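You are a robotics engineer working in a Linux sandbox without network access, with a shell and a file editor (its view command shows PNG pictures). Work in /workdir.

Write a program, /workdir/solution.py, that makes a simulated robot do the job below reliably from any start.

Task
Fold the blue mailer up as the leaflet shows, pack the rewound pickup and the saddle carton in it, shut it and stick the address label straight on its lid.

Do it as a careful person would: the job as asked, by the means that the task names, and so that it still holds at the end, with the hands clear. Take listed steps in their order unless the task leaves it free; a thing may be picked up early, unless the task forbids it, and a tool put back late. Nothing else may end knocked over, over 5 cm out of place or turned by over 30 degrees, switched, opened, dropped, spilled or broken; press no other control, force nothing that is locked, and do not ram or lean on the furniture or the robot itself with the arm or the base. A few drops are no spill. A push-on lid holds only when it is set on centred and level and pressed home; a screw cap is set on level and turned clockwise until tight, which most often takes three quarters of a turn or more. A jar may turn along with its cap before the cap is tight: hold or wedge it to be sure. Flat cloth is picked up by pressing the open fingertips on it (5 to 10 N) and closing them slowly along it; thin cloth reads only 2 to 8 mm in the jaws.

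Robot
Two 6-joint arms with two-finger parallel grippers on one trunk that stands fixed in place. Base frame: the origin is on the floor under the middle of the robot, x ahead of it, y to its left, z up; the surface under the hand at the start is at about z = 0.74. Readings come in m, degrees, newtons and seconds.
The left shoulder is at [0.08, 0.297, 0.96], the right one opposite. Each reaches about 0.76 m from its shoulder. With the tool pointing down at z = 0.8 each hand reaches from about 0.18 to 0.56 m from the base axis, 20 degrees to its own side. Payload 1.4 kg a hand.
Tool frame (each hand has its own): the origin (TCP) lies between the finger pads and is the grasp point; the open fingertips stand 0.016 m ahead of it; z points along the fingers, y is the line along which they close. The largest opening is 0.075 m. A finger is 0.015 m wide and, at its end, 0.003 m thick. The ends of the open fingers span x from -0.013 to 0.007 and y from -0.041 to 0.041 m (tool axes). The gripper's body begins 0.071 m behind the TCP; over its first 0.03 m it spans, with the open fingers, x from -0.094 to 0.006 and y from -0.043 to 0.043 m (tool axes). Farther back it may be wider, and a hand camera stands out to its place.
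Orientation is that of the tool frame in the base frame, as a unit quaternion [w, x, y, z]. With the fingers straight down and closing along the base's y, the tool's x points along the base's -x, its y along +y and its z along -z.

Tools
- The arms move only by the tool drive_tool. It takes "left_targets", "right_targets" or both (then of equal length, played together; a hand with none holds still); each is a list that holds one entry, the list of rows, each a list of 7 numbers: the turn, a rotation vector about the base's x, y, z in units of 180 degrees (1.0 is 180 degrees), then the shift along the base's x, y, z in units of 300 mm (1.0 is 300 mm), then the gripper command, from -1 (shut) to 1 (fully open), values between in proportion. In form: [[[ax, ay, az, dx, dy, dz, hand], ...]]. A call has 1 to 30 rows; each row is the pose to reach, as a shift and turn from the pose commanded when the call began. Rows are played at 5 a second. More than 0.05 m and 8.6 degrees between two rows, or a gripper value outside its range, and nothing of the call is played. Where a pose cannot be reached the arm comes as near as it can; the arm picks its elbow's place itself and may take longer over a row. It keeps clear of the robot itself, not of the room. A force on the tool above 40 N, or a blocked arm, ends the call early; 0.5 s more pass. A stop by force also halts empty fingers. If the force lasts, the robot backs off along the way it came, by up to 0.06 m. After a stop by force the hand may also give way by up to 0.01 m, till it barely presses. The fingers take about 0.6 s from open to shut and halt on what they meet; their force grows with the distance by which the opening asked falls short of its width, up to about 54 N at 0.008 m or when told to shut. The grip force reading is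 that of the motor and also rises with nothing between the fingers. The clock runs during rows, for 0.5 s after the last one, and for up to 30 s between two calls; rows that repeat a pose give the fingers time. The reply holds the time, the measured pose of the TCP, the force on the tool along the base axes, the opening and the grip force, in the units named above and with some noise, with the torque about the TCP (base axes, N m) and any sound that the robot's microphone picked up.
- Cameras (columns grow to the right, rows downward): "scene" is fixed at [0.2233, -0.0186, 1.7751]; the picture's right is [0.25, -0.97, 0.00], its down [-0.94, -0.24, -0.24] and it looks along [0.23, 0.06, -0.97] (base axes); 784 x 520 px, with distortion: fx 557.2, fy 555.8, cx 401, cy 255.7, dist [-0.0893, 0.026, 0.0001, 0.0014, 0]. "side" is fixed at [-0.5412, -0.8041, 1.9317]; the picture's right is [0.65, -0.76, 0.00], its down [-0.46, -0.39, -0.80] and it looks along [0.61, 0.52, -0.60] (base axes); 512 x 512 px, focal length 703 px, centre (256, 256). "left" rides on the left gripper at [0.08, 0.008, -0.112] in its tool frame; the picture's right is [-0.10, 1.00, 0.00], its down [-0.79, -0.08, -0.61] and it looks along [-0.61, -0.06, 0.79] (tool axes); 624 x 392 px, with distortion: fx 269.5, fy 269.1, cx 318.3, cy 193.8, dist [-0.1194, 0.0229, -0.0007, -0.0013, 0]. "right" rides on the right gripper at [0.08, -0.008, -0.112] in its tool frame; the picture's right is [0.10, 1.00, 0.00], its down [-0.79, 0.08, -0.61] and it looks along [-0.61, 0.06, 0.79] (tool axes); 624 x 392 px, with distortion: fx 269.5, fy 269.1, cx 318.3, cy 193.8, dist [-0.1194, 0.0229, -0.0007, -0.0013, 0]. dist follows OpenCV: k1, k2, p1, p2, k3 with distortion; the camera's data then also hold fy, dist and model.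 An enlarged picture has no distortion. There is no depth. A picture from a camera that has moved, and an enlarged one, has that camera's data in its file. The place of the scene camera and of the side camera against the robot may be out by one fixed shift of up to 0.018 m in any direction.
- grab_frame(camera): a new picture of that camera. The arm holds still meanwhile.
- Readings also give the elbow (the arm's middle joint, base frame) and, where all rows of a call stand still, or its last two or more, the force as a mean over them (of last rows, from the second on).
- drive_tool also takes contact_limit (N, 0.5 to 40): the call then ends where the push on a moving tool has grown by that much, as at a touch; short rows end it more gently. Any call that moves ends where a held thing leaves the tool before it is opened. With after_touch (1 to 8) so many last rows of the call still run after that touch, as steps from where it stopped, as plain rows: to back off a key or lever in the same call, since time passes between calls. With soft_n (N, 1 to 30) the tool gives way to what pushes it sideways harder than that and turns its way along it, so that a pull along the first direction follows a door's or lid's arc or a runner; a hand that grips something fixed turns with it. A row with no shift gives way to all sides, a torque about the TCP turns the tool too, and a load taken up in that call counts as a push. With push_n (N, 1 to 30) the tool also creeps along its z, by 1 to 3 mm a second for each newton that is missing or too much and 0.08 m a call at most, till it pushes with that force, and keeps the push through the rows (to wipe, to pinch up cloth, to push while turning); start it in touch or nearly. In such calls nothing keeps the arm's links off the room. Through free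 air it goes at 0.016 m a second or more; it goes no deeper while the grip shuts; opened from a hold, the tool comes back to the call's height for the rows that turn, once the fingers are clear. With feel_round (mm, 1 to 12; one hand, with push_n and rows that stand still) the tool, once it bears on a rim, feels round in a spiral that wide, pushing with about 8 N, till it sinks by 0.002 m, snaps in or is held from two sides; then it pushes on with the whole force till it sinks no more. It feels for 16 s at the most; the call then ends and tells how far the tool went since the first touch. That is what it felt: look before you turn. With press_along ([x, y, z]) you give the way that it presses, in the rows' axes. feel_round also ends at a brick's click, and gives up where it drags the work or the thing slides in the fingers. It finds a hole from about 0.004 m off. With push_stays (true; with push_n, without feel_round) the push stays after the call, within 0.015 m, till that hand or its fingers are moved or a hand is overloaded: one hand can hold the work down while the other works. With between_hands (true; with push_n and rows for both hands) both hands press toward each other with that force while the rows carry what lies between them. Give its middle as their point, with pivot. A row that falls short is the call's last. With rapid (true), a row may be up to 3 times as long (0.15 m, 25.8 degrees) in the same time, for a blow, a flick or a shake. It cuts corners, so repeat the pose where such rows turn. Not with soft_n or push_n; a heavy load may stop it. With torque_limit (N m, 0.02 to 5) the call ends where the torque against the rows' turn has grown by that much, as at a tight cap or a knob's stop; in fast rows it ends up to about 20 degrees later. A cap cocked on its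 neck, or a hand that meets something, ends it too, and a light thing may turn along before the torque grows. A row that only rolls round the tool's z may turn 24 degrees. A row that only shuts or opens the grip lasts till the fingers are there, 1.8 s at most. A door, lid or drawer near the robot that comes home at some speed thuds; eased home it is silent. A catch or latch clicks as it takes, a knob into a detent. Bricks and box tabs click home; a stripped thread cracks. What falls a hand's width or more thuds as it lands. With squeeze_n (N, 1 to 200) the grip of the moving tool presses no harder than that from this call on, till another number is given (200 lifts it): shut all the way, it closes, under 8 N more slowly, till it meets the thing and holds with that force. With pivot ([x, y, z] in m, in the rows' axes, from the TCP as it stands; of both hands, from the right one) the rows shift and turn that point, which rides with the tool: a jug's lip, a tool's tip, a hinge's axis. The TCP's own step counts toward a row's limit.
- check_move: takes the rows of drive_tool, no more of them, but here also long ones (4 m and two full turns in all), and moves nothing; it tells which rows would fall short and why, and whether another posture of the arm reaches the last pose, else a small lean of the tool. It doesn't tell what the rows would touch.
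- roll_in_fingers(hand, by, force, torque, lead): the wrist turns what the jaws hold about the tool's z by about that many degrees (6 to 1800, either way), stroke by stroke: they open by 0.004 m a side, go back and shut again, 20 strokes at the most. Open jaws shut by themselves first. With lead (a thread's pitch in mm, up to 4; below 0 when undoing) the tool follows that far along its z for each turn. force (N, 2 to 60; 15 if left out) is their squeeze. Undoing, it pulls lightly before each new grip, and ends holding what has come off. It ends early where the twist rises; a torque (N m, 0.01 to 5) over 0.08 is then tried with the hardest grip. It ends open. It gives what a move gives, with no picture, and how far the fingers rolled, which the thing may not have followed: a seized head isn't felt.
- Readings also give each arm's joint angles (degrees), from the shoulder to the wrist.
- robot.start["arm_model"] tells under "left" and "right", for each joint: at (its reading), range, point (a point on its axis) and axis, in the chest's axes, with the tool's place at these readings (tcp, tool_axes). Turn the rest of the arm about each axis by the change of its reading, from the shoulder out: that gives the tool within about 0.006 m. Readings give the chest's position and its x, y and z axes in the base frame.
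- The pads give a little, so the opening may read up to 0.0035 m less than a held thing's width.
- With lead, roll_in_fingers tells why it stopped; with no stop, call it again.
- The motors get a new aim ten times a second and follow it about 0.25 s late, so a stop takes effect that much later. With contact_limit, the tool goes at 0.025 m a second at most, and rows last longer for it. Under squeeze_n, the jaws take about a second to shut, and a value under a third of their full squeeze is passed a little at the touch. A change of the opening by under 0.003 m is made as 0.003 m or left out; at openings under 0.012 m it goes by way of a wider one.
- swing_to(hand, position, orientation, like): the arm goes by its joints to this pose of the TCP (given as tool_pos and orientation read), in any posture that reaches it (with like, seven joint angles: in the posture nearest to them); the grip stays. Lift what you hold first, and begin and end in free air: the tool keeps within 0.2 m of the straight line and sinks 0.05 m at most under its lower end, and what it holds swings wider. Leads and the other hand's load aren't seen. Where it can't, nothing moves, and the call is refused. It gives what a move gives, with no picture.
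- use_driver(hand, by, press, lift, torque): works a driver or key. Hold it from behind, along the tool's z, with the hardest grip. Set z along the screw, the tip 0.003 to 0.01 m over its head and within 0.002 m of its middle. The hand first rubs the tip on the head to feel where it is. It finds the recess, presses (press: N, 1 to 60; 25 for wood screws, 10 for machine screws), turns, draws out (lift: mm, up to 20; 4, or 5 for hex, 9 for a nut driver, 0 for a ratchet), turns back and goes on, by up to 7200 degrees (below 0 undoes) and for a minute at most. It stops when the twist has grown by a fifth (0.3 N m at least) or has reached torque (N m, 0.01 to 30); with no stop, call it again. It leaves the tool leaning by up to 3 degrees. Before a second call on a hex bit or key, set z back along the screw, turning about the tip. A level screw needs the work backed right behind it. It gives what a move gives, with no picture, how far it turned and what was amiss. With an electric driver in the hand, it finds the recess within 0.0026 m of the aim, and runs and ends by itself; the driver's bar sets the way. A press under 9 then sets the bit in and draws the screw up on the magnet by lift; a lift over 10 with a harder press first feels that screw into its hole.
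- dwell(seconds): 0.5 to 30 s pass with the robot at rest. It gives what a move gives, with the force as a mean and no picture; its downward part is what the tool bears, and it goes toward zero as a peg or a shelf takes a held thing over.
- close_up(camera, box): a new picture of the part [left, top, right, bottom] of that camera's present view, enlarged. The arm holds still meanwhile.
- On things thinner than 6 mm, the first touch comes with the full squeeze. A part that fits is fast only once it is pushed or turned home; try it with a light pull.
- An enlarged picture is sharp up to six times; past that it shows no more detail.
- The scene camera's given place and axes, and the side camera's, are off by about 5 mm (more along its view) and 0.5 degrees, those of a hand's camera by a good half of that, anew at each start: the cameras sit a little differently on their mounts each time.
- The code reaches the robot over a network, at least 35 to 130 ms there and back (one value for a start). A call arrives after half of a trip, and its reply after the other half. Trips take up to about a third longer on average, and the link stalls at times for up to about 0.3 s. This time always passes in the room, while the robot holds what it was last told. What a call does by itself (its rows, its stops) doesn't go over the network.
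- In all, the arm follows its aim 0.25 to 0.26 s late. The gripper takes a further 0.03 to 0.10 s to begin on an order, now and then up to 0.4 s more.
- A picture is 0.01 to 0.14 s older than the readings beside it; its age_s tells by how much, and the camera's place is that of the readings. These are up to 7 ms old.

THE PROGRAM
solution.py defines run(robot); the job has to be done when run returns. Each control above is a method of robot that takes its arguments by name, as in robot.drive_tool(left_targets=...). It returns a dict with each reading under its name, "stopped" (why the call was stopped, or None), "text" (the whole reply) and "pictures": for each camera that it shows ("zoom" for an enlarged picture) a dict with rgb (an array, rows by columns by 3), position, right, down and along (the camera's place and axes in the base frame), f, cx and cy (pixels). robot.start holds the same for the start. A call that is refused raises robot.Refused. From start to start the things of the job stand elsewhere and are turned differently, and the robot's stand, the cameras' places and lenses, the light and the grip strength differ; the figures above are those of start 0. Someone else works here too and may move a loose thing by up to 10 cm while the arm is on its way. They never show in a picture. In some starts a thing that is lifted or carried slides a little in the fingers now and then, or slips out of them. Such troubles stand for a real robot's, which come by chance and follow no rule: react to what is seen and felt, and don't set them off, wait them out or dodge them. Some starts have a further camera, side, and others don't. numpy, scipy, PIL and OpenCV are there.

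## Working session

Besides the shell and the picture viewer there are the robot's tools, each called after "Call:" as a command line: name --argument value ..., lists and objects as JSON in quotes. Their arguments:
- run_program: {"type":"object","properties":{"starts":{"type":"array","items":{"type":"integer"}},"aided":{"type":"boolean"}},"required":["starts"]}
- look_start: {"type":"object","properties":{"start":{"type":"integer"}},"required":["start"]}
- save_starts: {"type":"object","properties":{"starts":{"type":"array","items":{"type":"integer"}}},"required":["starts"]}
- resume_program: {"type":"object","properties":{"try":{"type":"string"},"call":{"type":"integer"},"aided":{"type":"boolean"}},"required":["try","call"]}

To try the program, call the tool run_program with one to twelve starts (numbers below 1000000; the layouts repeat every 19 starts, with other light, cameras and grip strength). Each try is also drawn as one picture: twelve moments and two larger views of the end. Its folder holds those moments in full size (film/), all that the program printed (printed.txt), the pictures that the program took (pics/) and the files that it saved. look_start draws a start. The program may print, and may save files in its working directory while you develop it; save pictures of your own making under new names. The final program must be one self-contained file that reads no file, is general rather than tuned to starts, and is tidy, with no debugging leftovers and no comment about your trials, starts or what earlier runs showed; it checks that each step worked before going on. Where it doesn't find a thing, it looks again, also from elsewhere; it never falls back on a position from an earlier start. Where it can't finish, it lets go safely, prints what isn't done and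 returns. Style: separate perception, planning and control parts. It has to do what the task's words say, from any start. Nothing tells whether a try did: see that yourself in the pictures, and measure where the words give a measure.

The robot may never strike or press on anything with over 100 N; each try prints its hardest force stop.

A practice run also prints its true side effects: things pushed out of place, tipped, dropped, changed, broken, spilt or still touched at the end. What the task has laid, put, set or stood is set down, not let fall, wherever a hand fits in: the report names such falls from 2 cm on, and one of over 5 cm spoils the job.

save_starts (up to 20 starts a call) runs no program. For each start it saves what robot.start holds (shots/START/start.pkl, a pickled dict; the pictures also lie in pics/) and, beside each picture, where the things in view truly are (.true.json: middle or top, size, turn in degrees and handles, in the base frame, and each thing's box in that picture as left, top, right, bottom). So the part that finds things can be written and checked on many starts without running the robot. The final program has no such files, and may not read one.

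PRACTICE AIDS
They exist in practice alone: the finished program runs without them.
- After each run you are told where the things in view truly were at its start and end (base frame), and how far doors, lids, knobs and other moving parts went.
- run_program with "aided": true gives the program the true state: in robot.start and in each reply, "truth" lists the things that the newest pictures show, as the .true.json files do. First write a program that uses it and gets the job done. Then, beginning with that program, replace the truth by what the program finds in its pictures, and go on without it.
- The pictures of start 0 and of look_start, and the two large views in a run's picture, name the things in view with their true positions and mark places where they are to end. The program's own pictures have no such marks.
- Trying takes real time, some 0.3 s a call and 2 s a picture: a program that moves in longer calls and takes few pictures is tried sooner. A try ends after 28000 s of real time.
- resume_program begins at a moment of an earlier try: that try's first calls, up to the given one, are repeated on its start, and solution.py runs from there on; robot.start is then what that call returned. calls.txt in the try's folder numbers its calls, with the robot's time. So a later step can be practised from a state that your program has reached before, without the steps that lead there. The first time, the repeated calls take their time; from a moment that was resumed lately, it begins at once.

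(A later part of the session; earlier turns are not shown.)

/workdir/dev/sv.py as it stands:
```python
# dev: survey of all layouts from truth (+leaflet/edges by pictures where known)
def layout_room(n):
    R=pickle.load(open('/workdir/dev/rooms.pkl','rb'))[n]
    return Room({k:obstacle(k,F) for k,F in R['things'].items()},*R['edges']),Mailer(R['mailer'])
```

```bash
cd /workdir && cat src/50_planning.py src/20_things.py
```

```text
# ======================================================================================
# Planning: clearances, the hand's attitude along a stroke, routes through free air
# ======================================================================================

CLEAR = np.minimum(2 + 0.08 * BALL_BACK, 11)
CLEAR_IN_TOUCH = np.where(BALL_BACK < 10, -99, np.minimum(0.07 * BALL_BACK - 2, 6))
CLEAR_OF_ROBOT = 14.0
AMPLE = 25.0
FIRM = 6.0


class Stop:
    """A station of a stroke: the poses that may serve, and what the hand does and meets there."""

    def __init__(self, poses, mailer, opening=0.0, force=(0, 0, 0), touch=(), ignore=(), cost=0.0, speed=50.0, toward=None):
        self.poses = np.reshape(poses, (-1, 4, 4))
        self.cost = cost + np.zeros(len(self.poses))
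        self.mailer, self.touch, self.ignore = mailer, touch, ignore
        self.opening, self.force, self.speed = opening, np.array(force, float), speed
        self.pose, self.apart, self.toward, self.peak = self.poses[0], False, toward, None

    def at(self, frame):
        """The same stop with the mailer lying elsewhere; one that is apart from the mailer stays where it is."""
        shift, moved = np.eye(4) if self.apart else frame @ inverse(self.mailer.frame), copy.copy(self)
        moved.poses, moved.pose, moved.force = shift @ self.poses, shift @ self.pose, shift[:3, :3] @ self.force
        moved.mailer = self.mailer.moved(frame)
        return moved


class Room:
    """What the arms have to keep clear of, besides the mailer and each other, and the least slack that a stroke may have."""

    def __init__(self, blocks=(), near_edge=0.0, left_edge=np.inf):
        self.blocks, self.near_edge, self.left_edge, self.least = dict(blocks), near_edge, left_edge, -6.0

    def lenient(self):
        """For carrying out what has been planned, although the mailer is then seen to lie a little differently."""
        room = copy.copy(self)
        room.least = 2 * self.least
        return room

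    def slack(self, balls, mailer, touch=(), ignore=(), others=None):
        """For each posture, how much more room its spheres have than they need (AMPLE at most)."""
        points = balls.reshape(-1, 3)
        radii, clear, in_touch = (np.tile(a, len(balls)) for a in (BALL_RADII, CLEAR, CLEAR_IN_TOUCH))
        lowest = points[:, 2] - radii - clear
        slack = np.minimum(points[:, 2] - radii - mailer.frame[2, 3] - (in_touch if "table" in touch else clear), AMPLE)

        def limit(top, distances, needed):
            low = np.flatnonzero(lowest < top + AMPLE)
            slack[low] = np.minimum(slack[low], distances(points[low], radii[low]) - radii[low] - needed[low])

        limit(PLATFORM.top, lambda at, _: PLATFORM.distances(at), np.maximum(clear, CLEAR_OF_ROBOT))
        for name, block in self.blocks.items():
            if name not in ignore:
                limit(block.top, lambda at, _: block.distances(at), in_touch if name in touch else clear)
        for touched, needed in ((True, in_touch), (False, clear)):
            names = [name for name in PANELS if (name in touch) == touched and name not in ignore]
            limit(mailer.top(), lambda at, r: mailer.distances(at, names, r + AMPLE + 11), needed)
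        slack = slack.reshape(len(balls), -1).min(1)
        if others is not None:
            free = np.flatnonzero(slack > self.least)
            slack[free] = np.minimum(slack[free], gaps(balls[free], others) - CLEAR_OF_ROBOT)
        return slack


def gaps(balls, others):
    """The least distance between each posture's spheres and those of the other arm's postures."""
    coarse = (BALL_BACK > 30) | (np.arange(len(BALL_BACK)) % 6 == 0)
    mine, radii = balls[:, coarse] - others[0, 0], BALL_RADII[coarse]
    least = np.full(len(balls), np.inf)
    for other in others[:, coarse] - others[0, 0]:
        low, high = (other - radii[:, None]).min(0), (other + radii[:, None]).max(0)
        near = (np.maximum(low - mine, mine - high).max(-1) < radii + CLEAR_OF_ROBOT + AMPLE)
        points = mine[near]
        squares = (points ** 2).sum(1) + (other ** 2).sum(1)[:, None] - 2 * other @ points.T
        distances = np.full(near.shape, np.inf, np.float32)
        distances[near] = (np.sqrt(np.maximum(squares, 0)) - radii[:, None]).min(0, initial=np.inf)
        least = np.minimum(least, (distances - radii).min(1))
    return least


def rate(arm, room, stop, chosen, others):
    """What speaks against some of a stop's poses: nearness to joint limits and obstacles.

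    For a firm push the motors aim well beyond the pose, and the robot refuses aims that would meet itself."""
    q, joint_slack = arm.solve(stop.poses[chosen])
    cost = np.where(joint_slack < 6 + room.least / 2, np.inf, np.maximum(16 - joint_slack, 0) ** 2 / 50)
    open_ = np.flatnonzero(np.isfinite(cost))
    if len(open_):
        slack = room.slack(arm.balls(q[open_], stop.opening), stop.mailer, stop.touch, stop.ignore, others)
        force, free = stop.force if stop.peak is None else stop.peak, slack > room.least
        if np.linalg.norm(force) > FIRM and free.any():
            balls = arm.balls(arm.aim(q[open_[free]], force), stop.opening)
            apart = (PLATFORM.distances(balls.reshape(-1, 3)).reshape(len(balls), -1) - BALL_RADII).min(1)
            apart = apart if others is None else np.minimum(apart, gaps(balls, others) + 5)
            slack[free] = np.minimum(slack[free], apart - CLEAR_OF_ROBOT)
        cost[open_] += np.where(slack <= room.least, np.inf, np.maximum(10 - slack, 0) ** 2 / 60 + np.maximum(-slack, 0) * 2)
    return cost


def plan_stroke(arm, room, stops, others=None):
    """Choose a pose at each stop so that the hand keeps clear and turns little; gives the cost, in which the worst stop counts more."""
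    trail, total, before = [], None, None
    for stop in stops:
        axes = stop.poses[:, :3, :3].reshape(-1, 9).astype(np.float32)
        if before is None:
            best, came = np.zeros(len(axes)), np.zeros(len(axes), int)
        else:
            squares = np.maximum(3 - axes @ before.T, 0) * 3283
            through = np.where((squares < 33 ** 2) | (squares.size == 1), squares / 500 + np.sqrt(squares) / 40, np.inf) + total
            best, came = through.min(1), through.argmin(1)
        chosen = np.flatnonzero(np.isfinite(best + stop.cost))
        tightness = rate(arm, room, stop, chosen, others)
        cost = best[chosen] + stop.cost[chosen] + tightness
        keep = np.argsort(cost)[:min(np.isfinite(cost).sum(), 700)]
        if not len(keep):
            return np.inf
        chosen, total = chosen[keep], cost[keep].astype(np.float32)
        trail.append((chosen, came[chosen], tightness[keep]))
        before = axes[chosen]
    place, worst = 0, 0
    for stop, (chosen, came, tightness) in zip(stops[::-1], trail[::-1]):
        stop.pose, worst, place = stop.poses[chosen[place]], max(worst, tightness[place]), came[place]
    return float(total[0] / len(stops) + worst / 4)


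def plan_route(arm, room, mailer, start, goal, others):
    """A way through free air between two (pose, opening) pairs, as stops; slow where it is narrow."""
    def state(tip, opening):
        return np.r_[arm.solve(tip)[0], opening]

    def slack(states):
        return room.slack(arm.balls(states[:, :6], states[:, 6]), mailer, others=others)

    def places(states):
        return arm.forward(states[:, :6])[:, :3, 3]

    def needed(states):
        from_ends = np.linalg.norm(places(states)[:, None] - places(ends), axis=-1)
        return np.minimum((np.minimum(end_slack, 6) - 1.5 + 0.15 * from_ends).min(1), margin)

    def leg(a, b):
        states = a + (b - a) * np.linspace(0, 1, int(np.linalg.norm((b - a) * weights) / 7) + 2)[:, None]
        room_left = slack(states)
        short = needed(states) - room_left
        return states, room_left, states[short.argmax()] if short.max() > 0 else None

    def waypoints(count):
        tips = []
        for tip, _ in (start, goal):
            ways = (-tip[:3, 2], Z, unit(Z - tip[:3, 2]), unit(Z + arm.mirror * Y), unit(Z - X), unit(0.2 * Z + arm.mirror * Y))
            tips += [pose(away * way) @ tip for away in (20, 50, 100, 170) for way in ways]
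            for away in np.geomspace(12, 220, count):
                tips.append(pose(away * unit(random.normal(0, 1, 3) + 0.6 * Z)) @ tip @ small_motion([0, 0, 0, *random.normal(0, away / 14, 3)]))
        spots = random.uniform((250, 60, 880), (480, 400, 1060), (60, 3)) * (1, arm.mirror, 1)
        openings = [start[1]] * (len(tips) // 2) + [goal[1]] * (len(tips) // 2 + len(spots))
        q, joint_slack = arm.solve(np.array(tips + [natural_pose(arm, spot, *random.normal(0, (20, 20, 50))) for spot in spots]))
        states = np.c_[q, openings]
        return np.concatenate([ends, states[(joint_slack > 6) & (slack(states) > needed(states))]])

    def search(nodes, power):
        """Try the shortest way through some nodes; drop its blocked legs, shun others that pass near them, and try again."""
        squares, legs = (((nodes[:, None] - nodes) * weights) ** 2).sum(-1) + 1e-6, {}
        lengths = squares ** (power / 2) + 25
        for _ in range(150 * power):
            before, way = dijkstra(lengths, indices=1, return_predecessors=True)[1], [0]
            if before[0] < 0:
                break
            while way[-1] != 1:
                way.append(before[way[-1]])
            pairs = list(zip(way, way[1:]))
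            legs |= {pair: leg(*nodes[list(pair)]) for pair in pairs if pair not in legs}
            blocked = [pair for pair in pairs if legs[pair][2] is not None]
            if not blocked:
                return nodes[way], [legs[pair][:2] for pair in pairs]
            for pair in blocked:
                off = (((nodes - legs[pair][2]) * weights) ** 2).sum(1)
                toward = off[:, None] - off + squares
                share = np.clip(toward / squares / 2, 0, 1)
                lengths *= 1 + 0.6 * (off[:, None] + share * (share * squares - toward) < 30 ** 2)
                lengths[pair] = lengths[pair[::-1]] = 0
        return None

    weights = np.array([380, 380, 330, 240, 190, 110, 0.6])
    ends = np.array([state(*start), state(*goal)])
    end_slack, random = slack(ends), np.random.default_rng(0)
    for count, power, margin in ((0, 1, 6), (60, 2, 6), (0, 1, 2), (80, 2, 2), (250, 2, -1)):
        found = search(waypoints(count), power)
        if found:
            break
    else:
        raise Setback(f"no free way for the {arm.name} arm")
    stops = []
    for states, room_left in search(np.concatenate([ends, found[0][1:-1]]), 1)[1]:
        speeds = np.clip(50 + 9 * np.array([room_left[max(i - 5, 0):i + 6].min() for i in range(len(states))]), 45, 260)
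        stops += [Stop(tip, mailer, opening, speed=speed) for tip, opening, speed in zip(arm.forward(states[:, :6]), states[:, 6], speeds)][1:]
    for stop in stops[-2:]:
        stop.speed = min(stop.speed, 60)
    return stops


def natural_pose(arm, position, pitch=0.0, sideways=0.0, roll=0.0):
    """Fingers down in the arm's own plane, then pitched outward, swung sideways and rolled."""
    heading = np.degrees(np.arctan2(*(np.asarray(position)[:2] - arm.root[:2])[::-1]))
    return pose(position, turn(Z, heading) @ turn(Y, -pitch) @ turn(X, sideways) @ turn(Z, roll) @ DOWN)


# ======================================================================================
# Models of the things
# ======================================================================================

TABLE = 740.0
CARD = 2.6
HALF_WIDTH, HALF_DEPTH, WALL = 83.3, 51.5, 58.0
LID_END = 209.4
FULL_FOLD = 141.0
SIZES = {"pickup": (92, 19, 16), "carton": (72, 44, 17), "feeder": (120, 118, 75), "label": (60, 80, 0)}
ITEMS = ("carton", "pickup")
LID_TOP = 60.5
LABEL_ON_FEEDER, LABEL_ON_LID = (0, -42.7, 75), (22, 1, LID_TOP)
LEAFLET_SLOPE = 58.0


class Panel:
    """A flat piece of the blank: its outline there, and the crease that joins it to its parent."""

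    def __init__(self, parent, hinge, outward, outline):
        self.parent = parent
        self.hinge = np.array([*hinge, CARD / 2])
        self.outward = np.array([*outward, 0.0])
        self.axis = np.cross(self.outward, Z)
        self.outline = np.array(outline, float)
        if cv2.contourArea(self.outline.astype(np.float32), oriented=True) < 0:
            self.outline = self.outline[::-1]
        hull = cv2.convexHull(self.outline.astype(np.float32))[:, 0].astype(float)
        along = unit(np.roll(hull, -1, 0) - hull)
        self.normals = np.c_[along[:, 1], -along[:, 0]]
        self.limits = (self.normals * hull).sum(1)
        on_crease = np.abs((self.outline - hinge) @ outward) < 1
        self.stiffness = 0.021 * np.ptp(self.outline[on_crease] @ self.axis[:2]) if parent else 0.0


def cut_panels():
    def mirrored(half):
        return half + [(-x, y) for x, y in half[::-1] if x > 0.01]

    panels = {
        "base": Panel(None, (0, HALF_DEPTH), (0, -1), rectangle(-HALF_WIDTH, HALF_WIDTH, -HALF_DEPTH, HALF_DEPTH)),
        "front": Panel("base", (0, -HALF_DEPTH), (0, -1),
                       mirrored(arc((0, -109.6), 11, 90, 0, 5) + [(80, -109.6), (80, -HALF_DEPTH)])),
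        "back": Panel("base", (0, HALF_DEPTH), (0, 1), rectangle(-80, 80, HALF_DEPTH, 109.4)),
        "lid": Panel("back", (0, 109.4), (0, 1), rectangle(-72.5, 72.5, 109.4, 209.4)),
        "tuck": Panel("lid", (0, 209.4), (0, 1), mirrored([(67.3, 209.4)] + arc((46.3, 240.3), 21, 0, 90, 5))),
    }
    ear = [(80, 55), (123.5, 55), (127.5, 59), (127.5, 92), (102, 106), (80, 107.3)]
    wing = [(72.5, 112.5), (79, 113.5), (86, 116.5), (94.5, 122.3), (103, 130.5), (113, 143.5), (121, 155),
            (121, 185.5), (72.5, 202.5)]
    for name, s in SIDE.items():
        def add(part, parent, hinge_x, outline):
            panels[f"{name} {part}"] = Panel(parent, (s * hinge_x, 0), (s, 0), [(s * x, y) for x, y in outline])
        add("front ear", "front", 80, [(x, -y) for x, y in ear])
        add("back ear", "back", 80, ear)
        add("outer", "base", HALF_WIDTH, rectangle(HALF_WIDTH, 141.3, -52.9, 52.9))
        add("top", f"{name} outer", 141.3, rectangle(141.3, 148.1, -48.7, 48.7))
        add("inner", f"{name} top", 148.1, [(148.1, -48.4), (204.3, -45.8), (204.3, 45.8), (148.1, 48.4)])
        add("wing", "lid", 72, wing)
    return panels


PANELS = cut_panels()
CREASES = [name for name in PANELS if name != "base"]
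EARS = {wall: [f"{side} {wall} ear" for side in SIDE] for wall in ("front", "back")}


class Mailer:
    """The mailer's place on the table and the angle of each crease; the base's angle tips it back over its rear edge."""

    def __init__(self, frame, angles=None):
        self.frame = frame
        self.angles = dict.fromkeys(PANELS, 0.0) | (angles or {})
        self.frames = None

    def folded(self, angles):
        return Mailer(self.frame, self.angles | angles)

    def moved(self, frame):
        return Mailer(frame, self.angles)

    def panel_frames(self):
        """For each panel, the pose that takes its points from the flat blank to the room."""
        if self.frames is None:
            self.frames = {}
            for name, panel in PANELS.items():
                axes = turn(panel.axis, self.angles[name])
                self.frames[name] = self.frames.get(panel.parent, self.frame) @ pose(panel.hinge - axes @ panel.hinge, axes)
        return self.frames

    def point(self, x, y, z=0.0):
        return apply(self.frame, (x, y, z))

    def top(self):
        frames = self.panel_frames()
        return max((panel.outline @ frames[name][2, :2]).max() + frames[name][2, 3] for name, panel in PANELS.items()) + CARD

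    def rise(self, name):
        """How high above the table the underside of a panel's free edge is."""
        panel = PANELS[name]
        edge = panel.outline[np.argmax(panel.outline @ panel.outward[:2])]
        return apply(self.panel_frames()[name], (*edge, 0))[2] - self.frame[2, 3]

    def direction(self, x, y, z=0.0):
        return self.frame[:3, :3] @ (x, y, z)

    def torque(self, name, angle):
        """What it takes, in N mm, to bend a crease from where it rests to this angle."""
        return PANELS[name].stiffness * np.clip(angle - self.angles[name] + 3, 0, angle / 2 + 6)

    def sprung_back(self, angles, held=False):
        """The mailer after creases were bent to these angles and let go: they keep about half."""
        share = 0.58 if held else 0.52
        return self.folded({name: max(self.angles[name], share * angle - 3) for name, angle in angles.items()})

    def distances(self, points, names=PANELS, within=np.inf):
        """How far each point is from the nearest of these panels; exact up to the given distance."""
        frames = self.panel_frames()
        nearest = np.full(len(points), np.inf, points.dtype)
        for name in names:
            panel, frame = PANELS[name], frames[name].astype(points.dtype)
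            above = np.abs(points @ frame[:3, 2] - frame[:3, 3] @ frame[:3, 2] - CARD / 2) - CARD / 2
            near = np.flatnonzero(above < within)
            flat = frame[:3, :2].T @ (points[near] - frame[:3, 3]).T
            beside = (panel.normals.astype(points.dtype) @ flat - panel.limits.astype(points.dtype)[:, None]).max(0)
            nearest[near] = np.minimum(nearest[near], np.hypot(np.maximum(beside, 0), np.maximum(above[near], 0)))
        return nearest


class Block:
    """A box-shaped thing or obstacle; the frame's origin is its middle."""

    def __init__(self, frame, size):
        self.frame, self.size = frame, np.array(size, float)
        self.top = frame[2, 3] + np.abs(frame[2, :3]) @ self.size / 2

    def distances(self, points):
        frame = self.frame.astype(points.dtype)
        beyond = np.abs(frame[:3, :3].T @ (points - frame[:3, 3]).T) - self.size.astype(points.dtype)[:, None] / 2
        return np.sqrt((np.maximum(beyond, 0) ** 2).sum(0)) + np.minimum(beyond.max(0), 0)


def obstacle(name, frame):
    """The block that a thing fills, from its pose on the table."""
    if name == "leaflet":
        return Block(frame @ pose(axes=turn(X, LEAFLET_SLOPE)) @ pose((0, 151, -60)), (440, 302, 120))
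    if name == "feeder":
        return Block(frame @ pose((0, -12, 37.5)), (120, 142, 75))
    return Block(frame @ pose((0, 0, SIZES[name][2] / 2)), SIZES[name])


def spheres_in(name, frame):
    """Spheres (x, y, z, radius) that roughly fill a thing that is to be packed."""
    length, width, height = SIZES[name]
    middles = itertools.product(np.linspace(8 - length / 2, length / 2 - 8, 7), np.linspace(8 - width / 2, width / 2 - 8, 3), [height / 2])
    return np.c_[apply(frame, list(middles)), np.full(21, 12.0)]
```

```bash
cd /workdir && cat src/45_tracking.py && ls dev && cat dev/job.py dev/full.py dev/off.py
```

```text
# ======================================================================================
# Perception: the mailer as it is being folded
# ======================================================================================

NAMES = list(PANELS)
MOST_AT_REST = {name: 106 if name.endswith(("ear", "inner", "wing", "tuck")) else 92 for name in PANELS}
MARK_PANEL, MARK_POINT, MARK_OUTWARD, MARK_CUT = (np.array(column) for column in zip(
    *((NAMES.index(name), *rest) for name, *rest in outline_marks(4))))
MARK_FLUTED = MARK_CUT & (np.abs(MARK_OUTWARD[:, 1]) > 0.5)


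def carries(crease, name):
    """Whether a panel moves when a crease is bent."""
    return name is not None and (name == crease or carries(crease, PANELS[name].parent))


MARK_MOVED_BY = np.array([[carries(crease, name) for crease in NAMES] for name in NAMES])[MARK_PANEL]


def card_depths(mailer, eye, rays, names=PANELS):
    """How far each ray from an eye goes before it meets the card."""
    depths = np.full(len(rays), np.inf)
    for name in names:
        frame = mailer.panel_frames()[name]
        start, ways = (eye - frame[:3, 3]) @ frame[:3, :3], rays @ frame[:3, :3]
        far = (CARD / 2 - start[2]) / (ways[:, 2] + 1e-9)
        inside = ((start[:2] + far[:, None] * ways[:, :2]) @ PANELS[name].normals.T < PANELS[name].limits).all(1)
        depths = np.where(inside & (far > 0), np.minimum(depths, far), depths)
    return depths


class Edges:
    """The mailer's edges that a camera should see, and the evidence for each to either side of it in the picture."""

    def __init__(self, view, mailer, spheres, reach, chosen=True):
        eye, marks = view.frame[:3, 3], np.flatnonzero(chosen & np.ones(len(MARK_CUT), bool))
        frames = np.array(list(mailer.panel_frames().values()))[MARK_PANEL[marks]]
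        middle = (frames[:, :3, :3] @ MARK_POINT[marks, :, None])[..., 0] + frames[:, :3, 3]
        outward, up = (frames[:, :3, :3] @ MARK_OUTWARD[marks, :, None])[..., 0], frames[:, :3, 2]
        facing = np.sign(((eye - middle) * up).sum(1))[:, None] * up
        rim = (unit(eye - middle) * outward).sum(1)
        points = middle + facing * np.where(MARK_CUT[marks] & ~MARK_FLUTED[marks] & (rim > 0), -CARD / 2, CARD / 2)[:, None]
        pixels, normals = edge_normals(view, points, outward - 0.02 * facing, np.cross(outward, up))
        depths, rays = np.linalg.norm(points - eye, axis=1), unit(points - eye)
        seen = view.shows(points, 4) & (rays @ view.frame[:3, 2] > 0.45) & (card_depths(mailer, eye, rays) > depths - 6)
        seen &= (np.abs((rays * up).sum(1)) > 0.06) & ~hidden_by(spheres, eye, rays, depths)
        bare = np.isinf(card_depths(mailer, eye, view.rays(pixels + 3 * normals)))
        stark = bare | (MARK_FLUTED[marks] & (rim * CARD * view.focal[0] / depths > 2))
        neighbours = np.array([mailer.angles[name] for name in NAMES])[MARK_PANEL[marks]]
        on_own_crease = (MARK_OUTWARD[marks] * np.array([PANELS[name].outward for name in NAMES])[MARK_PANEL[marks]]).sum(1) < -0.9
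        seen &= stark | MARK_CUT[marks] | (on_own_crease & (neighbours > 20))
        self.marks, self.points, self.pixels, self.normals, self.stark = (a[seen] for a in (marks, points, pixels, normals, stark))
        self.offsets = np.arange(-int(reach), int(reach) + 0.1, 0.5)
        self.evidence = np.zeros((len(self.marks), len(self.offsets)))
        if len(self.marks):
            places = self.pixels[:, None] + self.normals[:, None] * np.arange(-int(reach) - 1.5, int(reach) + 1.6, 0.5)[:, None]
            blue, shade = sample(view.blue, places), np.log(sample(view.smooth, places)[..., 2])
            (inside, outside), step = (blue[:, :-6], blue[:, 6:]), np.abs(shade[:, :-6] - shade[:, 6:])
            self.evidence = np.nan_to_num((inside > 0.12) * np.where(
                self.stark[:, None], np.clip((inside - outside) / 0.4 - 0.15, 0, 1.5) * (outside < 0.25),
                np.clip(step / 0.25 - 0.2, 0, 0.6) * (outside > 0.12))) ** 2

    def matches(self, width):
        """For each edge point, the likeliest offset of its picture within a width, and the trust in that."""
        weights = self.evidence * np.exp(-0.5 * (self.offsets / width) ** 2)
        total = weights.sum(1)
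        return weights @ self.offsets / (total + 1e-9), total / (total + 0.7)

    def support(self, width):
        """How much speaks for these edges, less what their absence speaks against them."""
        return (self.matches(width)[1] - np.where(self.stark, 0.35, 0.1)).sum()


class Silhouette:
    """Rays through a picture near the mailer, each with what it tells: card (above 0) or none (below 0)."""

    def __init__(self, view, mailer, spheres):
        self.eye, middle = view.frame[:3, 3], mailer.point(0, 40, 30)
        distance = np.linalg.norm(middle - self.eye)
        step = max(int(4 * view.focal[0] / distance), 2)
        rows, columns = np.mgrid[step // 2:view.size[1]:step, step // 2:view.size[0]:step].reshape(2, -1)
        rays, blue = view.rays(np.c_[columns, rows]), view.blue[rows, columns]
        signs = np.where(blue > 0.2, 1.0, np.where(blue < -0.1, -1.0, 0.0))
        keep = np.flatnonzero((signs != 0) & (np.linalg.norm(np.cross(rays, middle - self.eye), axis=1) < 260))
        keep = keep[(signs[keep] > 0) | ~hidden_by(spheres, self.eye, rays[keep], distance + 60)]
        self.rays, self.signs = rays[keep], 0.1 * signs[keep]

    def covered(self, mailer, names=PANELS):
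        return np.isfinite(card_depths(mailer, self.eye, self.rays, names))

    def support(self, mailer):
        return self.signs @ self.covered(mailer)


def track_mailer(view, mailer, spheres, doubts, shift):
    """Fit the mailer's pose, as this camera has it, and its creases to a picture.

    The doubts tell by how many degrees each crease may be off, the shift by how far the whole may be."""
    spread = np.r_[shift, shift, 1.3, 0.6, 0.6, shift / 3, [doubts[name] for name in NAMES]]
    distance = np.linalg.norm(mailer.point(0, 0, 20) - view.frame[:3, 3])
    guess, x = mailer, np.zeros(len(spread))
    for width in np.geomspace(max(1.2 * shift * view.focal[0] / distance, 3), 1.5, 14):
        edges = Edges(view, mailer, spheres, 2.5 * width + 1)
        offsets, trust = edges.matches(width)
        slopes = np.stack([((view.project(edges.points + way) - edges.pixels) * edges.normals).sum(1) for way in np.eye(3)], 1)
        frames = [guess.frame] * 3 + list(mailer.panel_frames().values())
        hinges = [(np.zeros(3), way) for way in np.eye(3)] + [(panel.hinge, panel.axis) for panel in PANELS.values()]
        turns = np.stack([(np.cross(frame[:3, :3] @ axis, edges.points - apply(frame, hinge)) * slopes).sum(1)
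                          for frame, (hinge, axis) in zip(frames, hinges)], 1)
        turns[:, 3:] *= MARK_MOVED_BY[edges.marks]
        jacobian = np.c_[slopes @ guess.frame[:3, :3], np.radians(turns)]
        weighted = jacobian.T * trust / (2 + width) ** 2
        information = weighted @ jacobian + np.diag(spread ** -2.0)
        x += np.linalg.solve(information, weighted @ offsets - x / spread ** 2)
        mailer = Mailer(guess.frame @ small_motion(x), {name: guess.angles[name] + more for name, more in zip(NAMES, x[6:])})
    return Sight(mailer, Edges(view, mailer, spheres, 5), np.sqrt(np.diag(np.linalg.inv(information))), x / spread)


class Sight:
    """The mailer as fitted to a picture, with how well it fits and how sure each crease's angle is."""

    def __init__(self, mailer, edges, errors, surprise):
        self.mailer, self.doubts = mailer, dict(zip(NAMES, errors[6:]))
        self.score = edges.support(1.5) - np.minimum(surprise ** 2, 9).sum() / 2
        matched = edges.matches(1.5)[1][edges.stark] > 0.3
        self.good = matched.sum() > 30 and matched.mean() > 0.65

    def levelled(self, about):
        """The mailer laid level again, turned about a point, with its creases within what is possible."""
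        frame = self.mailer.frame
        axes = turn(Z, yaw_of(frame))
        angles = {name: np.clip(angle, 0, MOST_AT_REST[name]) for name, angle in self.mailer.angles.items()}
        return Mailer(pose(about - axes @ apply(inverse(frame), about), axes), angles)


def scan_crease(view, silhouette, mailer, spheres, name):
    """The angle of one crease that a picture supports best, wherever the crease is believed to be."""
    moved = [panel for panel in PANELS if carries(name, panel)]
    rest, marks = silhouette.covered(mailer, set(PANELS) - set(moved)), MARK_MOVED_BY[:, NAMES.index(name)]

    def support(angle):
        state = mailer.folded({name: angle})
        return (Edges(view, state, spheres, 7, marks).support(2.5) + silhouette.signs @ (rest | silhouette.covered(state, moved))
                - abs(angle - mailer.angles[name]) / 20)

    return max(range(0, MOST_AT_REST[name] + 1, 4), key=support)


def see_mailer(view, mailer, spheres, doubts):
    """The best fit from several first guesses; creases that are much in doubt are searched all round."""
    def score(sight):
        return sight.score + silhouette.support(sight.mailer)

    silhouette = Silhouette(view, mailer, spheres)
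    guesses = [mailer] + [mailer.folded({"lid": lid}) for lid in (40, 75, 90) if doubts["lid"] > 9 and mailer.angles["lid"] > 20]
    sight = max((track_mailer(view, guess, spheres, doubts, shift) for guess in guesses for shift in (4, 10)), key=score)
    if not sight.good:
        sight = max(sight, *(track_mailer(view, guess.moved(guess.frame @ flat_pose(*step, 0)), spheres, doubts, 12)
                             for guess in guesses[:2] for step in itertools.product((-22, 0, 22), (-22, 0, 22), (-7, 7))), key=score)
    for name in [name for name in CREASES if doubts[name] > 9]:
        angle = scan_crease(view, silhouette, sight.mailer, spheres, name)
        if abs(angle - sight.mailer.angles[name]) > 8:
            other = track_mailer(view, sight.mailer.folded({name: angle}), spheres, doubts, 4)
            sight = other if score(other) > score(sight) + 3 else sight
    return sight


a1.py
a2.py
a3.py
a4.py
a5.py
a6.py
a7.py
a8.py
a9.py
b1.py
b2.py
b3.py
b4.py
b5.py
b6.py
blank.png
c1.py
c2.py
c3.py
cal.py
cal9.pkl
d1.py
dry.py
e1.py
e10.py
e11.py
e12.py
e13.py
e14.py
e15.py
e16.py
e17.py
e18.py
e19.py
e2.py
e20.py
e21.py
e22.py
e23.py
e24.py
e24d.py
e25.py
e26.py
e27.py
e28.py
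e29.py
e3.py
e30.py
e31.py
e32.py
e33.py
e34.py
e35.py
e36.py
e37.py
e38.py
e39.py
e4.py
e40.py
e41.py
e42.py
e5.py
e6.py
e7.py
e8.py
e9.py
ed.py
fake.py
full.py
geom0.py
harness.py
job.py
layouts.pkl
leaf1.png
leaf2.png
lib0.py
lib1.py
lib2.py
lib3.py
mk.sh
mont.py
off.py
out.sh
r.py
rooms.pkl
sc0.png
sc1.png
sc2.png
sc3.png
sc4.png
sv.py
t1.py
t10.py
t2.py
t3.py
t4.py
t5.py
t6.py
t7.py
t8.py
t9.py
v.png
v1.py
v2.py
v3.py
v4.py
vw.py
x.py
# ---------------- dev job
Final=Job; final_run=run
class Job(Final):
    every=99; quiet=True; fix=np.eye(4); last=None
    def __init__(s,robot): Final.__init__(s,Spy(robot))
    def calibrate(s):
        Final.calibrate(s); cal=s.rig.calibration; spy=s.rig.robot
        print('cal',np.round(np.percentile([float(np.std(edge_errors(v,e,s.mailer.frame,cal.camera_frame(v)))) for v,e in cal.sightings],(50,100)),1),len(cal.sightings))
        if spy.truth: s.fix=s.mailer.frame@inverse(spy.frame())
        cal.fingertips={h:[] for h in HANDS}
    def fit(s,view,old):
        dd=dict(s.doubts); t=time.time(); ok=Final.fit(s,view,old); spy=s.rig.robot; d=inverse(old.frame)@s.mailer.frame; A=s.mailer.angles; e=''
        if spy.truth:
            keep(s,view,old,dd)
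            if 'blue mailer' in spy.fresh and ok:
                m=inverse(s.mailer.frame)@s.fix@spy.frame()
                if np.linalg.norm(m[:2,3])>7 or abs(yaw_of(m))>3: e=f' OFF{np.round(m[:2,3]).astype(int).tolist()}y{yaw_of(m):.0f}'
                elif spy.truth['blue mailer']['tilt']<3: s.fix=blend(s.fix,s.mailer.frame@inverse(spy.frame()),0.5)
        T={k:a for k,a in spy.angles().items() if k in spy.fresh}
        print(f'[{spy.n}] {"seen" if ok else "UNSEEN"} {(view.hand or "s")[0]} d{np.round(d[:3,3]).astype(int).tolist()}y{yaw_of(d):.0f}{e}'.replace(', ',','),' '.join(f'{SHORT[k]}={a:.0f}'+(f'?{s.doubts[k]:.0f}' if s.doubts[k]>6 else '')+(f'!{T[k]:.0f}' if abs(T.get(k,a)-a)>4 else '') for k,a in A.items() if k not in s.fast and (abs(a)>3.5 or abs(T.get(k,a)-a)>4)))
        if getattr(s,'cheat',0): s.mailer=s.mailer.folded({k:a for k,a in T.items() if k not in s.fast})
        return ok
    def choose(s,ways,others=None):
        t=time.time()
        try: way,st=Final.choose(s,ways,others)
        except Trouble: diagnose(s,ways,4,others); raise
        if way is s.last: return way,st
        s.last=way; a,b=st[0][0].mailer.frame,sum(st,[])[-1].mailer.frame; P=lambda f:f'({f[0,3]:.0f},{f[1,3]:.0f},{yaw_of(f):.0f})'
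        print(f'WAY {way.hand} {way.maker.__name__}{str([round(float(d)) if isinstance(d,float) else d for d in way.details if not isinstance(d,(dict,np.ndarray,list))]).replace(" ","")} {P(a)}{"" if np.allclose(a,b) else "->"+P(b)}',s.attitude(sum(st,[]))); return way,st
    def pin(s,hand,pin): Final.pin(s,hand,pin); s.show('pin '+s.attitude([pin])+' ',hand,s.pins[hand][0])
    def true_item(s,name):
        t=s.rig.robot.truth.get({'pickup':'rewound pickup','carton':'saddle carton','feeder':'label feeder','leaflet':'leaflet'}[name]); return f"{np.round(np.array(t['centre'])*1000).astype(int).tolist()} {t['yaw']:.0f} t{t.get('tilt')}" if t else '-'
    def survey(s):
        Final.survey(s); print('survey',s.room.near_edge,s.room.left_edge,*[f'{n}{np.round(f[:2,3]).astype(int).tolist()}{yaw_of(f):.0f}/{s.true_item(n)}' for n,f in s.things.items() if n!='leaflet'])
    def transfer(s,way):
        name=way.details[0]; print('transfer',name,way.hand,way.details[2:4]); Final.transfer(s,way); b=s.things[name]; print('moved',name,'->',b[:2,3],round(yaw_of(b)),name in s.packed); checkpoint(s,s.rig,str(s.rig.robot.n))
    def spot(s,name,cam,*a):
        was=s.things[name]; ok=Final.spot(s,name,cam,*a); b=s.things[name]; print(f'[{s.rig.robot.n}] spot',name,cam,ok,b[:2,3],round(yaw_of(b)),'d',(b-was)[:2,3],'true',s.true_item(name)); return ok
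    def show(s,tag,hand,stop=None):
        rig=s.rig; spy=rig.robot; I=inverse(s.mailer.frame); T=I@rig.tip(hand); want=(stop.mailer if stop else s.mailer).angles
        e=I[:3,:3]@(rig.tip(hand)-stop.pose)[:3,3] if stop else np.zeros(0); r=lambda v:str(np.round(v).astype(int).tolist()).replace(' ',''); M=''
        if 'blue mailer' in spy.fresh:
            m=inverse((stop.mailer if stop else s.mailer).frame)@s.fix@spy.frame(); M=f' M{r(m[:2,3])}y{yaw_of(m):.0f}t{spy.truth["blue mailer"]["tilt"]}'
        print(f'[{spy.n}] {tag} {hand[0]}{r(T[:3,3])} e{r(e)} F{r(I[:3,:3]@rig.force(hand))} o{rig.opening(hand):.1f}{M}',
              ' '.join(f'{SHORT[k]}={a:.0f}/{want[k]:.0f}' for k,a in spy.angles().items() if k in spy.fresh and k not in s.fast and max(abs(a-s.mailer.angles[k]),abs(a-want[k]))>4.5))
    def attitude(s,stops):
        I=inverse(s.mailer.frame); f=lambda v: f'{np.degrees(np.arctan2(v[1],v[0])):.0f}'
        o=[f'{np.degrees(np.arccos(min(-T[2,2],1))):.0f}@{f(-T[:3,2])}c{f(T[:3,0])}' for T in (I@x.pose for x in stops)]
        o=[x for i,x in enumerate(o) if i==0 or x!=o[i-1]]
        return ' '.join(o if len(o)<5 else [o[int(i)] for i in np.linspace(0,len(o)-1,4)])
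    def zoom(s,h,name,r=35): save(s.rig.look(h,s.rig.tip(h)[:3,3],r),name)
    def play(s,hand,stops,hold=1):
        for i in range(0,len(stops),s.every):
            part=stops[i:i+s.every]; s.rig.follow(hand,part,hold); s.show(f'{i+len(part)}/{len(stops)}',hand,part[-1])
        if stops: s.expect(stops[-1].mailer)
    def push(s,hand,stops,holding):
        f=s.rig.follow; o=OTHER[hand]; held=s.rig.tip(o)
        def follow(h,st,*a,**k):
            r=f(h,st,*a,**k)
            if h==hand and (getattr(s,'loud',0) or st[0].mailer is stops[-1].mailer):
                I=inverse(s.mailer.frame); d=s.rig.tip(o); x=''
                if holding: x=f' H{np.round(I[:3,:3]@(d-held)[:3,3]).astype(int).tolist()}r{np.round(I[:3,:3]@turn_between(held,d)).astype(int).tolist()}o{s.rig.opening(o):.1f}'.replace(', ',',')
                s.show(f'push {np.linalg.norm(st[0].force):.1f}N{x}',h,st[0])
            return r
        s.rig.follow=follow
        try: Final.push(s,hand,stops,holding)
        finally: del s.rig.follow
    def latch(s,side,hand,pinch):
        f=s.rig.follow
        def follow(h,st,*a,**k):
            r=f(h,st,*a,**k); s.show('latch',h,st[-1]); return r
        if s.every<9: s.rig.follow=follow
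        try: Final.latch(s,side,hand,pinch)
        finally: s.rig.__dict__.pop('follow',0)
    def perform(s,way,*a,**k):
        Final.perform(s,way,*a,**k); checkpoint(s,s.rig,str(s.rig.robot.n))
    def way_for(s,*steps):
        t=time.time(); c=best_way(s.rig.arms,s.room,s.mailer,steps[0](s.mailer),helped=True)[0]
        print('cost',round(c,1))
        if c>7: diagnose(s,steps[0](s.mailer),1)
        return Final.way_for(s,*steps)
STEPS='get_ready clear_table raise_walls fold_ears roll_sides pack fold_flaps shut_lid label finish'.split()
def do(j,first='get_ready',last='finish'):
    """Run some steps with the log in log.txt and a short account printed."""
    import sys,io,contextlib,traceback
    class Tee:
        def __init__(s): s.f=open('log.txt','w'); s.out=sys.stdout
        def write(s,t):
            s.f.write(t); s.f.flush()
            if t.startswith('Trying'): s.out.write(f'[{j.rig.robot.n}] '+t[16:110]+'\n')
        def flush(s): pass
    t=time.time(); marks=[]; err=''; SPY[:]=[j]
    with contextlib.redirect_stdout(Tee()):
        try:
            for name in STEPS[STEPS.index(first):STEPS.index(last)+1]:
                print('=====',name); getattr(j,name)(); checkpoint(j,j.rig,name); marks.append(f'{name}:{j.rig.robot.n}')
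        except Exception as e:
            err=f'FAILED {name} [{j.rig.robot.n}] {e!r}'[:200]; print(''.join(traceback.format_exc().splitlines(1)[-9:])); checkpoint(j,j.rig,'fail')
    print(*marks,err or 'OK',f'{time.time()-t:.0f}s')
def keep(j,v,old,doubts):
    spy=j.rig.robot; os.makedirs('views',exist_ok=True)
    d={k:getattr(v,k) for k in ('frame','given','focal','centre','dist','hand')}; d['jpg']=cv2.imencode('.jpg',v.rgb,[1,97])[1]
    d|=dict(truth=j.fix@spy.frame(),angles=j.mailer.angles|{k:a for k,a in spy.angles().items() if k in spy.fresh},fresh=set(spy.fresh),guess=(old.frame,old.angles),doubts=doubts,balls=[j.rig.balls(h)[0] for h in HANDS],things=dict(j.things),fast=dict(j.fast),packed=dict(j.packed))
    pickle.dump(d,open(f'views/{spy.n:03d}.pkl','wb'))
def resume(robot,*paths):
    def off(p):
        r=Un(open('/workdir/runs/'+p,'rb')).load()[0].rig.reply; return sum(np.abs(np.subtract(r[k],robot.start[k])).sum() for k in ('left_tool_pos','right_tool_pos'))
    path=min(paths,key=off); print('from',path)
    j,spy=restore(robot,'/workdir/runs/'+path); j.rig.robot=spy; j.rig.reply=robot.start; j.mailer=j.mailer.folded({})
    for a in j.rig.arms.values(): a.load=NO_LOAD
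    upgrade(j)
    return j
def why(arm,room,stops,others=None):
    for i,st in enumerate(stops):
        ok=np.flatnonzero(np.isfinite(st.cost)); q,js=arm.solve(st.poses[ok]); g=js>4; o=f'stop {i}: n {len(ok)} joints ok {g.sum()} (best {js.max(initial=-99):.0f})'
        if g.any():
            b=arm.balls(q[g],st.opening); sl=room.slack(b,st.mailer,st.touch,st.ignore,others); k=sl.argmax(); o+=f' room ok {(sl>-3).sum()} (best {sl.max():.1f})'
            if sl.max()<0:
                c=b[k]; parts={n:st.mailer.distances(c,[n])-BALL_RADII-(CLEAR_IN_TOUCH if n in st.touch else CLEAR) for n in PANELS if n not in st.ignore}
                parts|={n:B.distances(c)-BALL_RADII-CLEAR for n,B in (room.blocks|{'platform':PLATFORM}).items() if n not in st.ignore}
                parts['table']=c[:,2]-BALL_RADII-TABLE-(CLEAR_IN_TOUCH if 'table' in st.touch else CLEAR)
                o+=' '+' '.join(f'{n}:{v.min():.0f}(back {BALL_BACK[v.argmin()]:.0f})' for n,v in parts.items() if v.min()<0)
            if (sl>-3).any(): continue
        print(o)
    for n in range(1,len(stops)+1):
        if not np.isfinite(plan_stroke(arm,room,stops[:n],others)): print('dies at',n-1); break
    I=inverse(stops[0].mailer.frame); f=lambda v: f'{np.degrees(np.arctan2(v[1],v[0])):.0f}'
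    for k in (max(n-2,0),n-1):
        st=stops[k]; c=rate(arm,room,st,np.arange(len(st.cost)),others); o=np.argsort(c)[:8]
        print(k,np.isfinite(c).sum(),[f'{np.degrees(np.arccos(min(-T[2,2],1))):.0f}@{f(-T[:3,2])}c{f(T[:3,0])}:{x:.1f}' for T,x in zip(I@st.poses[o],c[o])])
def reason(arm,room,st,others=None):
    ok=np.flatnonzero(np.isfinite(st.cost)); q,js=arm.solve(st.poses[ok]); g=js>4
    if not g.any():
        k=js.argmax(); d=np.degrees(np.minimum(q[k]-arm.limits[:,0],arm.limits[:,1]-q[k])); return f'j{d.argmin()}:{js[k]:.0f}'
    b=arm.balls(q[g],st.opening); sl=room.slack(b,st.mailer,st.touch,st.ignore,others); c=b[sl.argmax()]
    if sl.max()>room.least: return 'turn'
    parts={SHORT.get(n,n):st.mailer.distances(c,[n])-BALL_RADII-(CLEAR_IN_TOUCH if n in st.touch else CLEAR) for n in PANELS if n not in st.ignore}
    parts|={n:B.distances(c)-BALL_RADII-(14 if n=='platform' else CLEAR) for n,B in (room.blocks|{'platform':PLATFORM}).items() if n not in st.ignore}
    parts['table']=c[:,2]-BALL_RADII-TABLE-(CLEAR_IN_TOUCH if 'table' in st.touch else CLEAR)
    n=min(parts,key=lambda n:parts[n].min()); return f'{n}:{parts[n].min():.0f}b{BALL_BACK[parts[n].argmin()]:.0f}'
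def diagnose(j,ways,n=8,others=None):
    got=[]
    for w in ways:
        k,h,c=[d for d in w.details if not isinstance(d,(dict,np.ndarray))],w.hand,w.cost
        stops=sum(w.strokes(j.mailer),[]); arm=j.rig.arms[h]
        bad=[i for i,st in enumerate(stops) if not np.isfinite(rate(arm,j.room,st,np.flatnonzero(np.isfinite(st.cost)),others)).any()]
        got.append((len(bad)+c/10,h,k,bad,stops))
    for _,h,k,bad,stops in sorted(got,key=lambda g:g[0])[:n]:
        print(h[0],k,len(stops),' '.join(f'{i}={reason(j.rig.arms[h],j.room,stops[i],others)}' for i in bad[:7]) or f'{plan_stroke(j.rig.arms[h],j.room,stops,others):.1f}')
def upgrade(j):
    j.every=99; j.rig.unsure=set(HANDS); j.room.least=-6.0

_plan_route=plan_route
def plan_route(*a):
    t=time.time()
    try: return _plan_route(*a)
    except Trouble:
        with open(f'route_{int(time.time())%10000}.pkl','wb') as f: Pk(f).dump(a)
        raise
    finally:
        if time.time()-t>3: print(f'route took {time.time()-t:.0f}s')
def peek(j,hand):
    """dev: a side view of the box with a free hand"""
    s=SIDE[hand]; arm=j.rig.arms[hand]
    for lean,d in itertools.product((30,20,10,0),(190,220,160)):
        tip=j.mailer.frame@pose((s*d,-25,60),turn(Y,s*lean)@turn(Z,90+90*s)@DOWN); q,sl=arm.solve(tip)
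        if sl>5 and j.room.slack(arm.balls(q[None],75),j.mailer,others=j.rig.claims(OTHER[hand]))[0]>5:
            j.go(hand,tip,75); return True

_read_label=read_label; SPY=[]
def read_label(view,e):
    a=_read_label(view,e)
    if SPY:
        j=SPY[0]; spy=j.rig.robot; t=spy.truth.get('address label'); os.makedirs('labels',exist_ok=True)
        pickle.dump((dict(frame=view.frame,given=view.given,focal=view.focal,centre=view.centre,dist=view.dist,hand=view.hand,jpg=cv2.imencode('.jpg',view.rgb,[1,97])[1],balls=[j.rig.balls(h)[0] for h in HANDS],e=e,t=t,M=j.mailer.frame)),open(f'labels/{spy.n:03d}.pkl','wb'))
        print(f'[{spy.n}] label amiss',a if a is None else (a[:2,3],round(yaw_of(a),1)),'exp',(inverse(j.mailer.frame)@e)[:3,3],'true',t and (apply(inverse(spy.frame()),np.array(t['centre'])*1000),round(t['yaw']-yaw_of(spy.frame()),1),t['tilt']))
    return a
def run(robot):
    watchdog(3600); do(Job(robot))
# offline use: from off import *
import os,glob
_src=''.join(open(f).read() for f in sorted(glob.glob('/workdir/src/*.py'))+['/workdir/dev/harness.py','/workdir/dev/job.py'])
exec(compile(_src,'all','exec'),globals())
def load(path):
    o=Un(open('/workdir/runs/'+path,'rb')).load()
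    return o
def job(path):
    j,n,truth=load(path); j.truth=truth; return j
```

```bash
cd /workdir && cat dev/dry.py | head -80; cat dev/fake.py | head -60; cat dev/mk.sh; ls runs | tail -20
```

```text
import sys
exec(open('/workdir/solution.py').read()); exec(open('/workdir/dev/fake.py').read()); exec(open('/workdir/dev/sv.py').read())
os.makedirs('/tmp/dry',exist_ok=True); os.chdir('/tmp/dry'); N=int(sys.argv[1])
def resume(robot,path):
    job,spy=restore(robot,'/workdir/runs/'+path); job.rig.robot=spy; job.mailer=job.mailer.folded({})
    robot.r=robot.r|{k:v for k,v in job.rig.reply.items() if k not in('truth','text')}; spy.truth=Un(open('/workdir/runs/'+path,'rb')).load()[2]
    if not hasattr(job,'things'): job.things={}; job.pins={}; job.room=layout_room(N)[0]; job.things=pickle.load(open('/workdir/dev/rooms.pkl','rb'))[N]['things']
    upgrade(job)
    for a in job.rig.arms.values(): a.load=NO_LOAD
    return job
save=Rig.look=Job.zoom=Job.show=lambda *a,**k:None
def _obs(s,*a): s.doubts=dict.fromkeys(PANELS,2.); return True
Job.observe=_obs
Rig.tip=lambda s,h: s.want[h] if h in getattr(s,'want',{}) else s.read_tip(h)
_follow=Rig.follow
def follow(s,h,st,*a,**k):
    r=_follow(s,h,st,*a,**k); s.want=getattr(s,'want',{})|{h:st[-1].pose}; s.clicks+=1; return r
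Rig.follow=follow
Job.spot=Job.holds=lambda *a:True
def checkpoint(*a): pass
f=Fake(N); run(f); print('sim s',f.rows/5)
class Fake:
    """Perfect tracking, no physics, no pictures."""
    def __init__(s,n):
        import glob
        s.start=pickle.load(open(f'/workdir/shots/{n}/start.pkl','rb')); t={}
        for f in glob.glob(f'/workdir/shots/{n}/pics/*.true.json'):
            d=json.load(open(f))
            for x in (d if isinstance(d,list) else d.get('things',d)): t[x['name']]=x
        s.start['truth']=list(t.values()); s.r={k:v for k,v in s.start.items() if k not in('pictures','truth')}; s.r['text']='time'; s.rows=0
    def drive_tool(s,**kw):
        for h in HANDS:
            if h+'_targets' in kw:
                rows=np.array(kw[h+'_targets'][0]); s.rows+=len(rows); r=rows[-1]; w,x,y,z=s.r[h+'_orientation']
                q=(Rotation.from_rotvec(r[:3]*np.pi)*Rotation.from_quat([x,y,z,w])).as_quat()
                s.r=s.r|{h+'_orientation':[q[3],*q[:3]],h+'_tool_pos':np.array(s.r[h+'_tool_pos'])+r[3:6]*.3,h+'_opening':(r[6]+1)*.0375}
        return s.r
    def dwell(s,seconds): s.rows+=5*seconds; return s.r
def fake_job(n):
    j=Job(Fake(n)); j.mailer=Mailer(j.rig.robot.frame()); j.fix=np.eye(4); j.truth_blocks()
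    for h in HANDS: j.park(h)
    return j
#!/bin/bash
cd /workdir; cat src/*.py dev/harness.py dev/job.py "$@" > solution.py; python3 -m py_compile solution.py; date +%T
087_start7
088_start1
089_start1
090_start1
091_start7
092_start1
093_start7
094_start10
094_start11
094_start13
094_start14
094_start15
094_start2
094_start4
094_start5
094_start6
094_start8
095_start6
096_start6
097_start6
```

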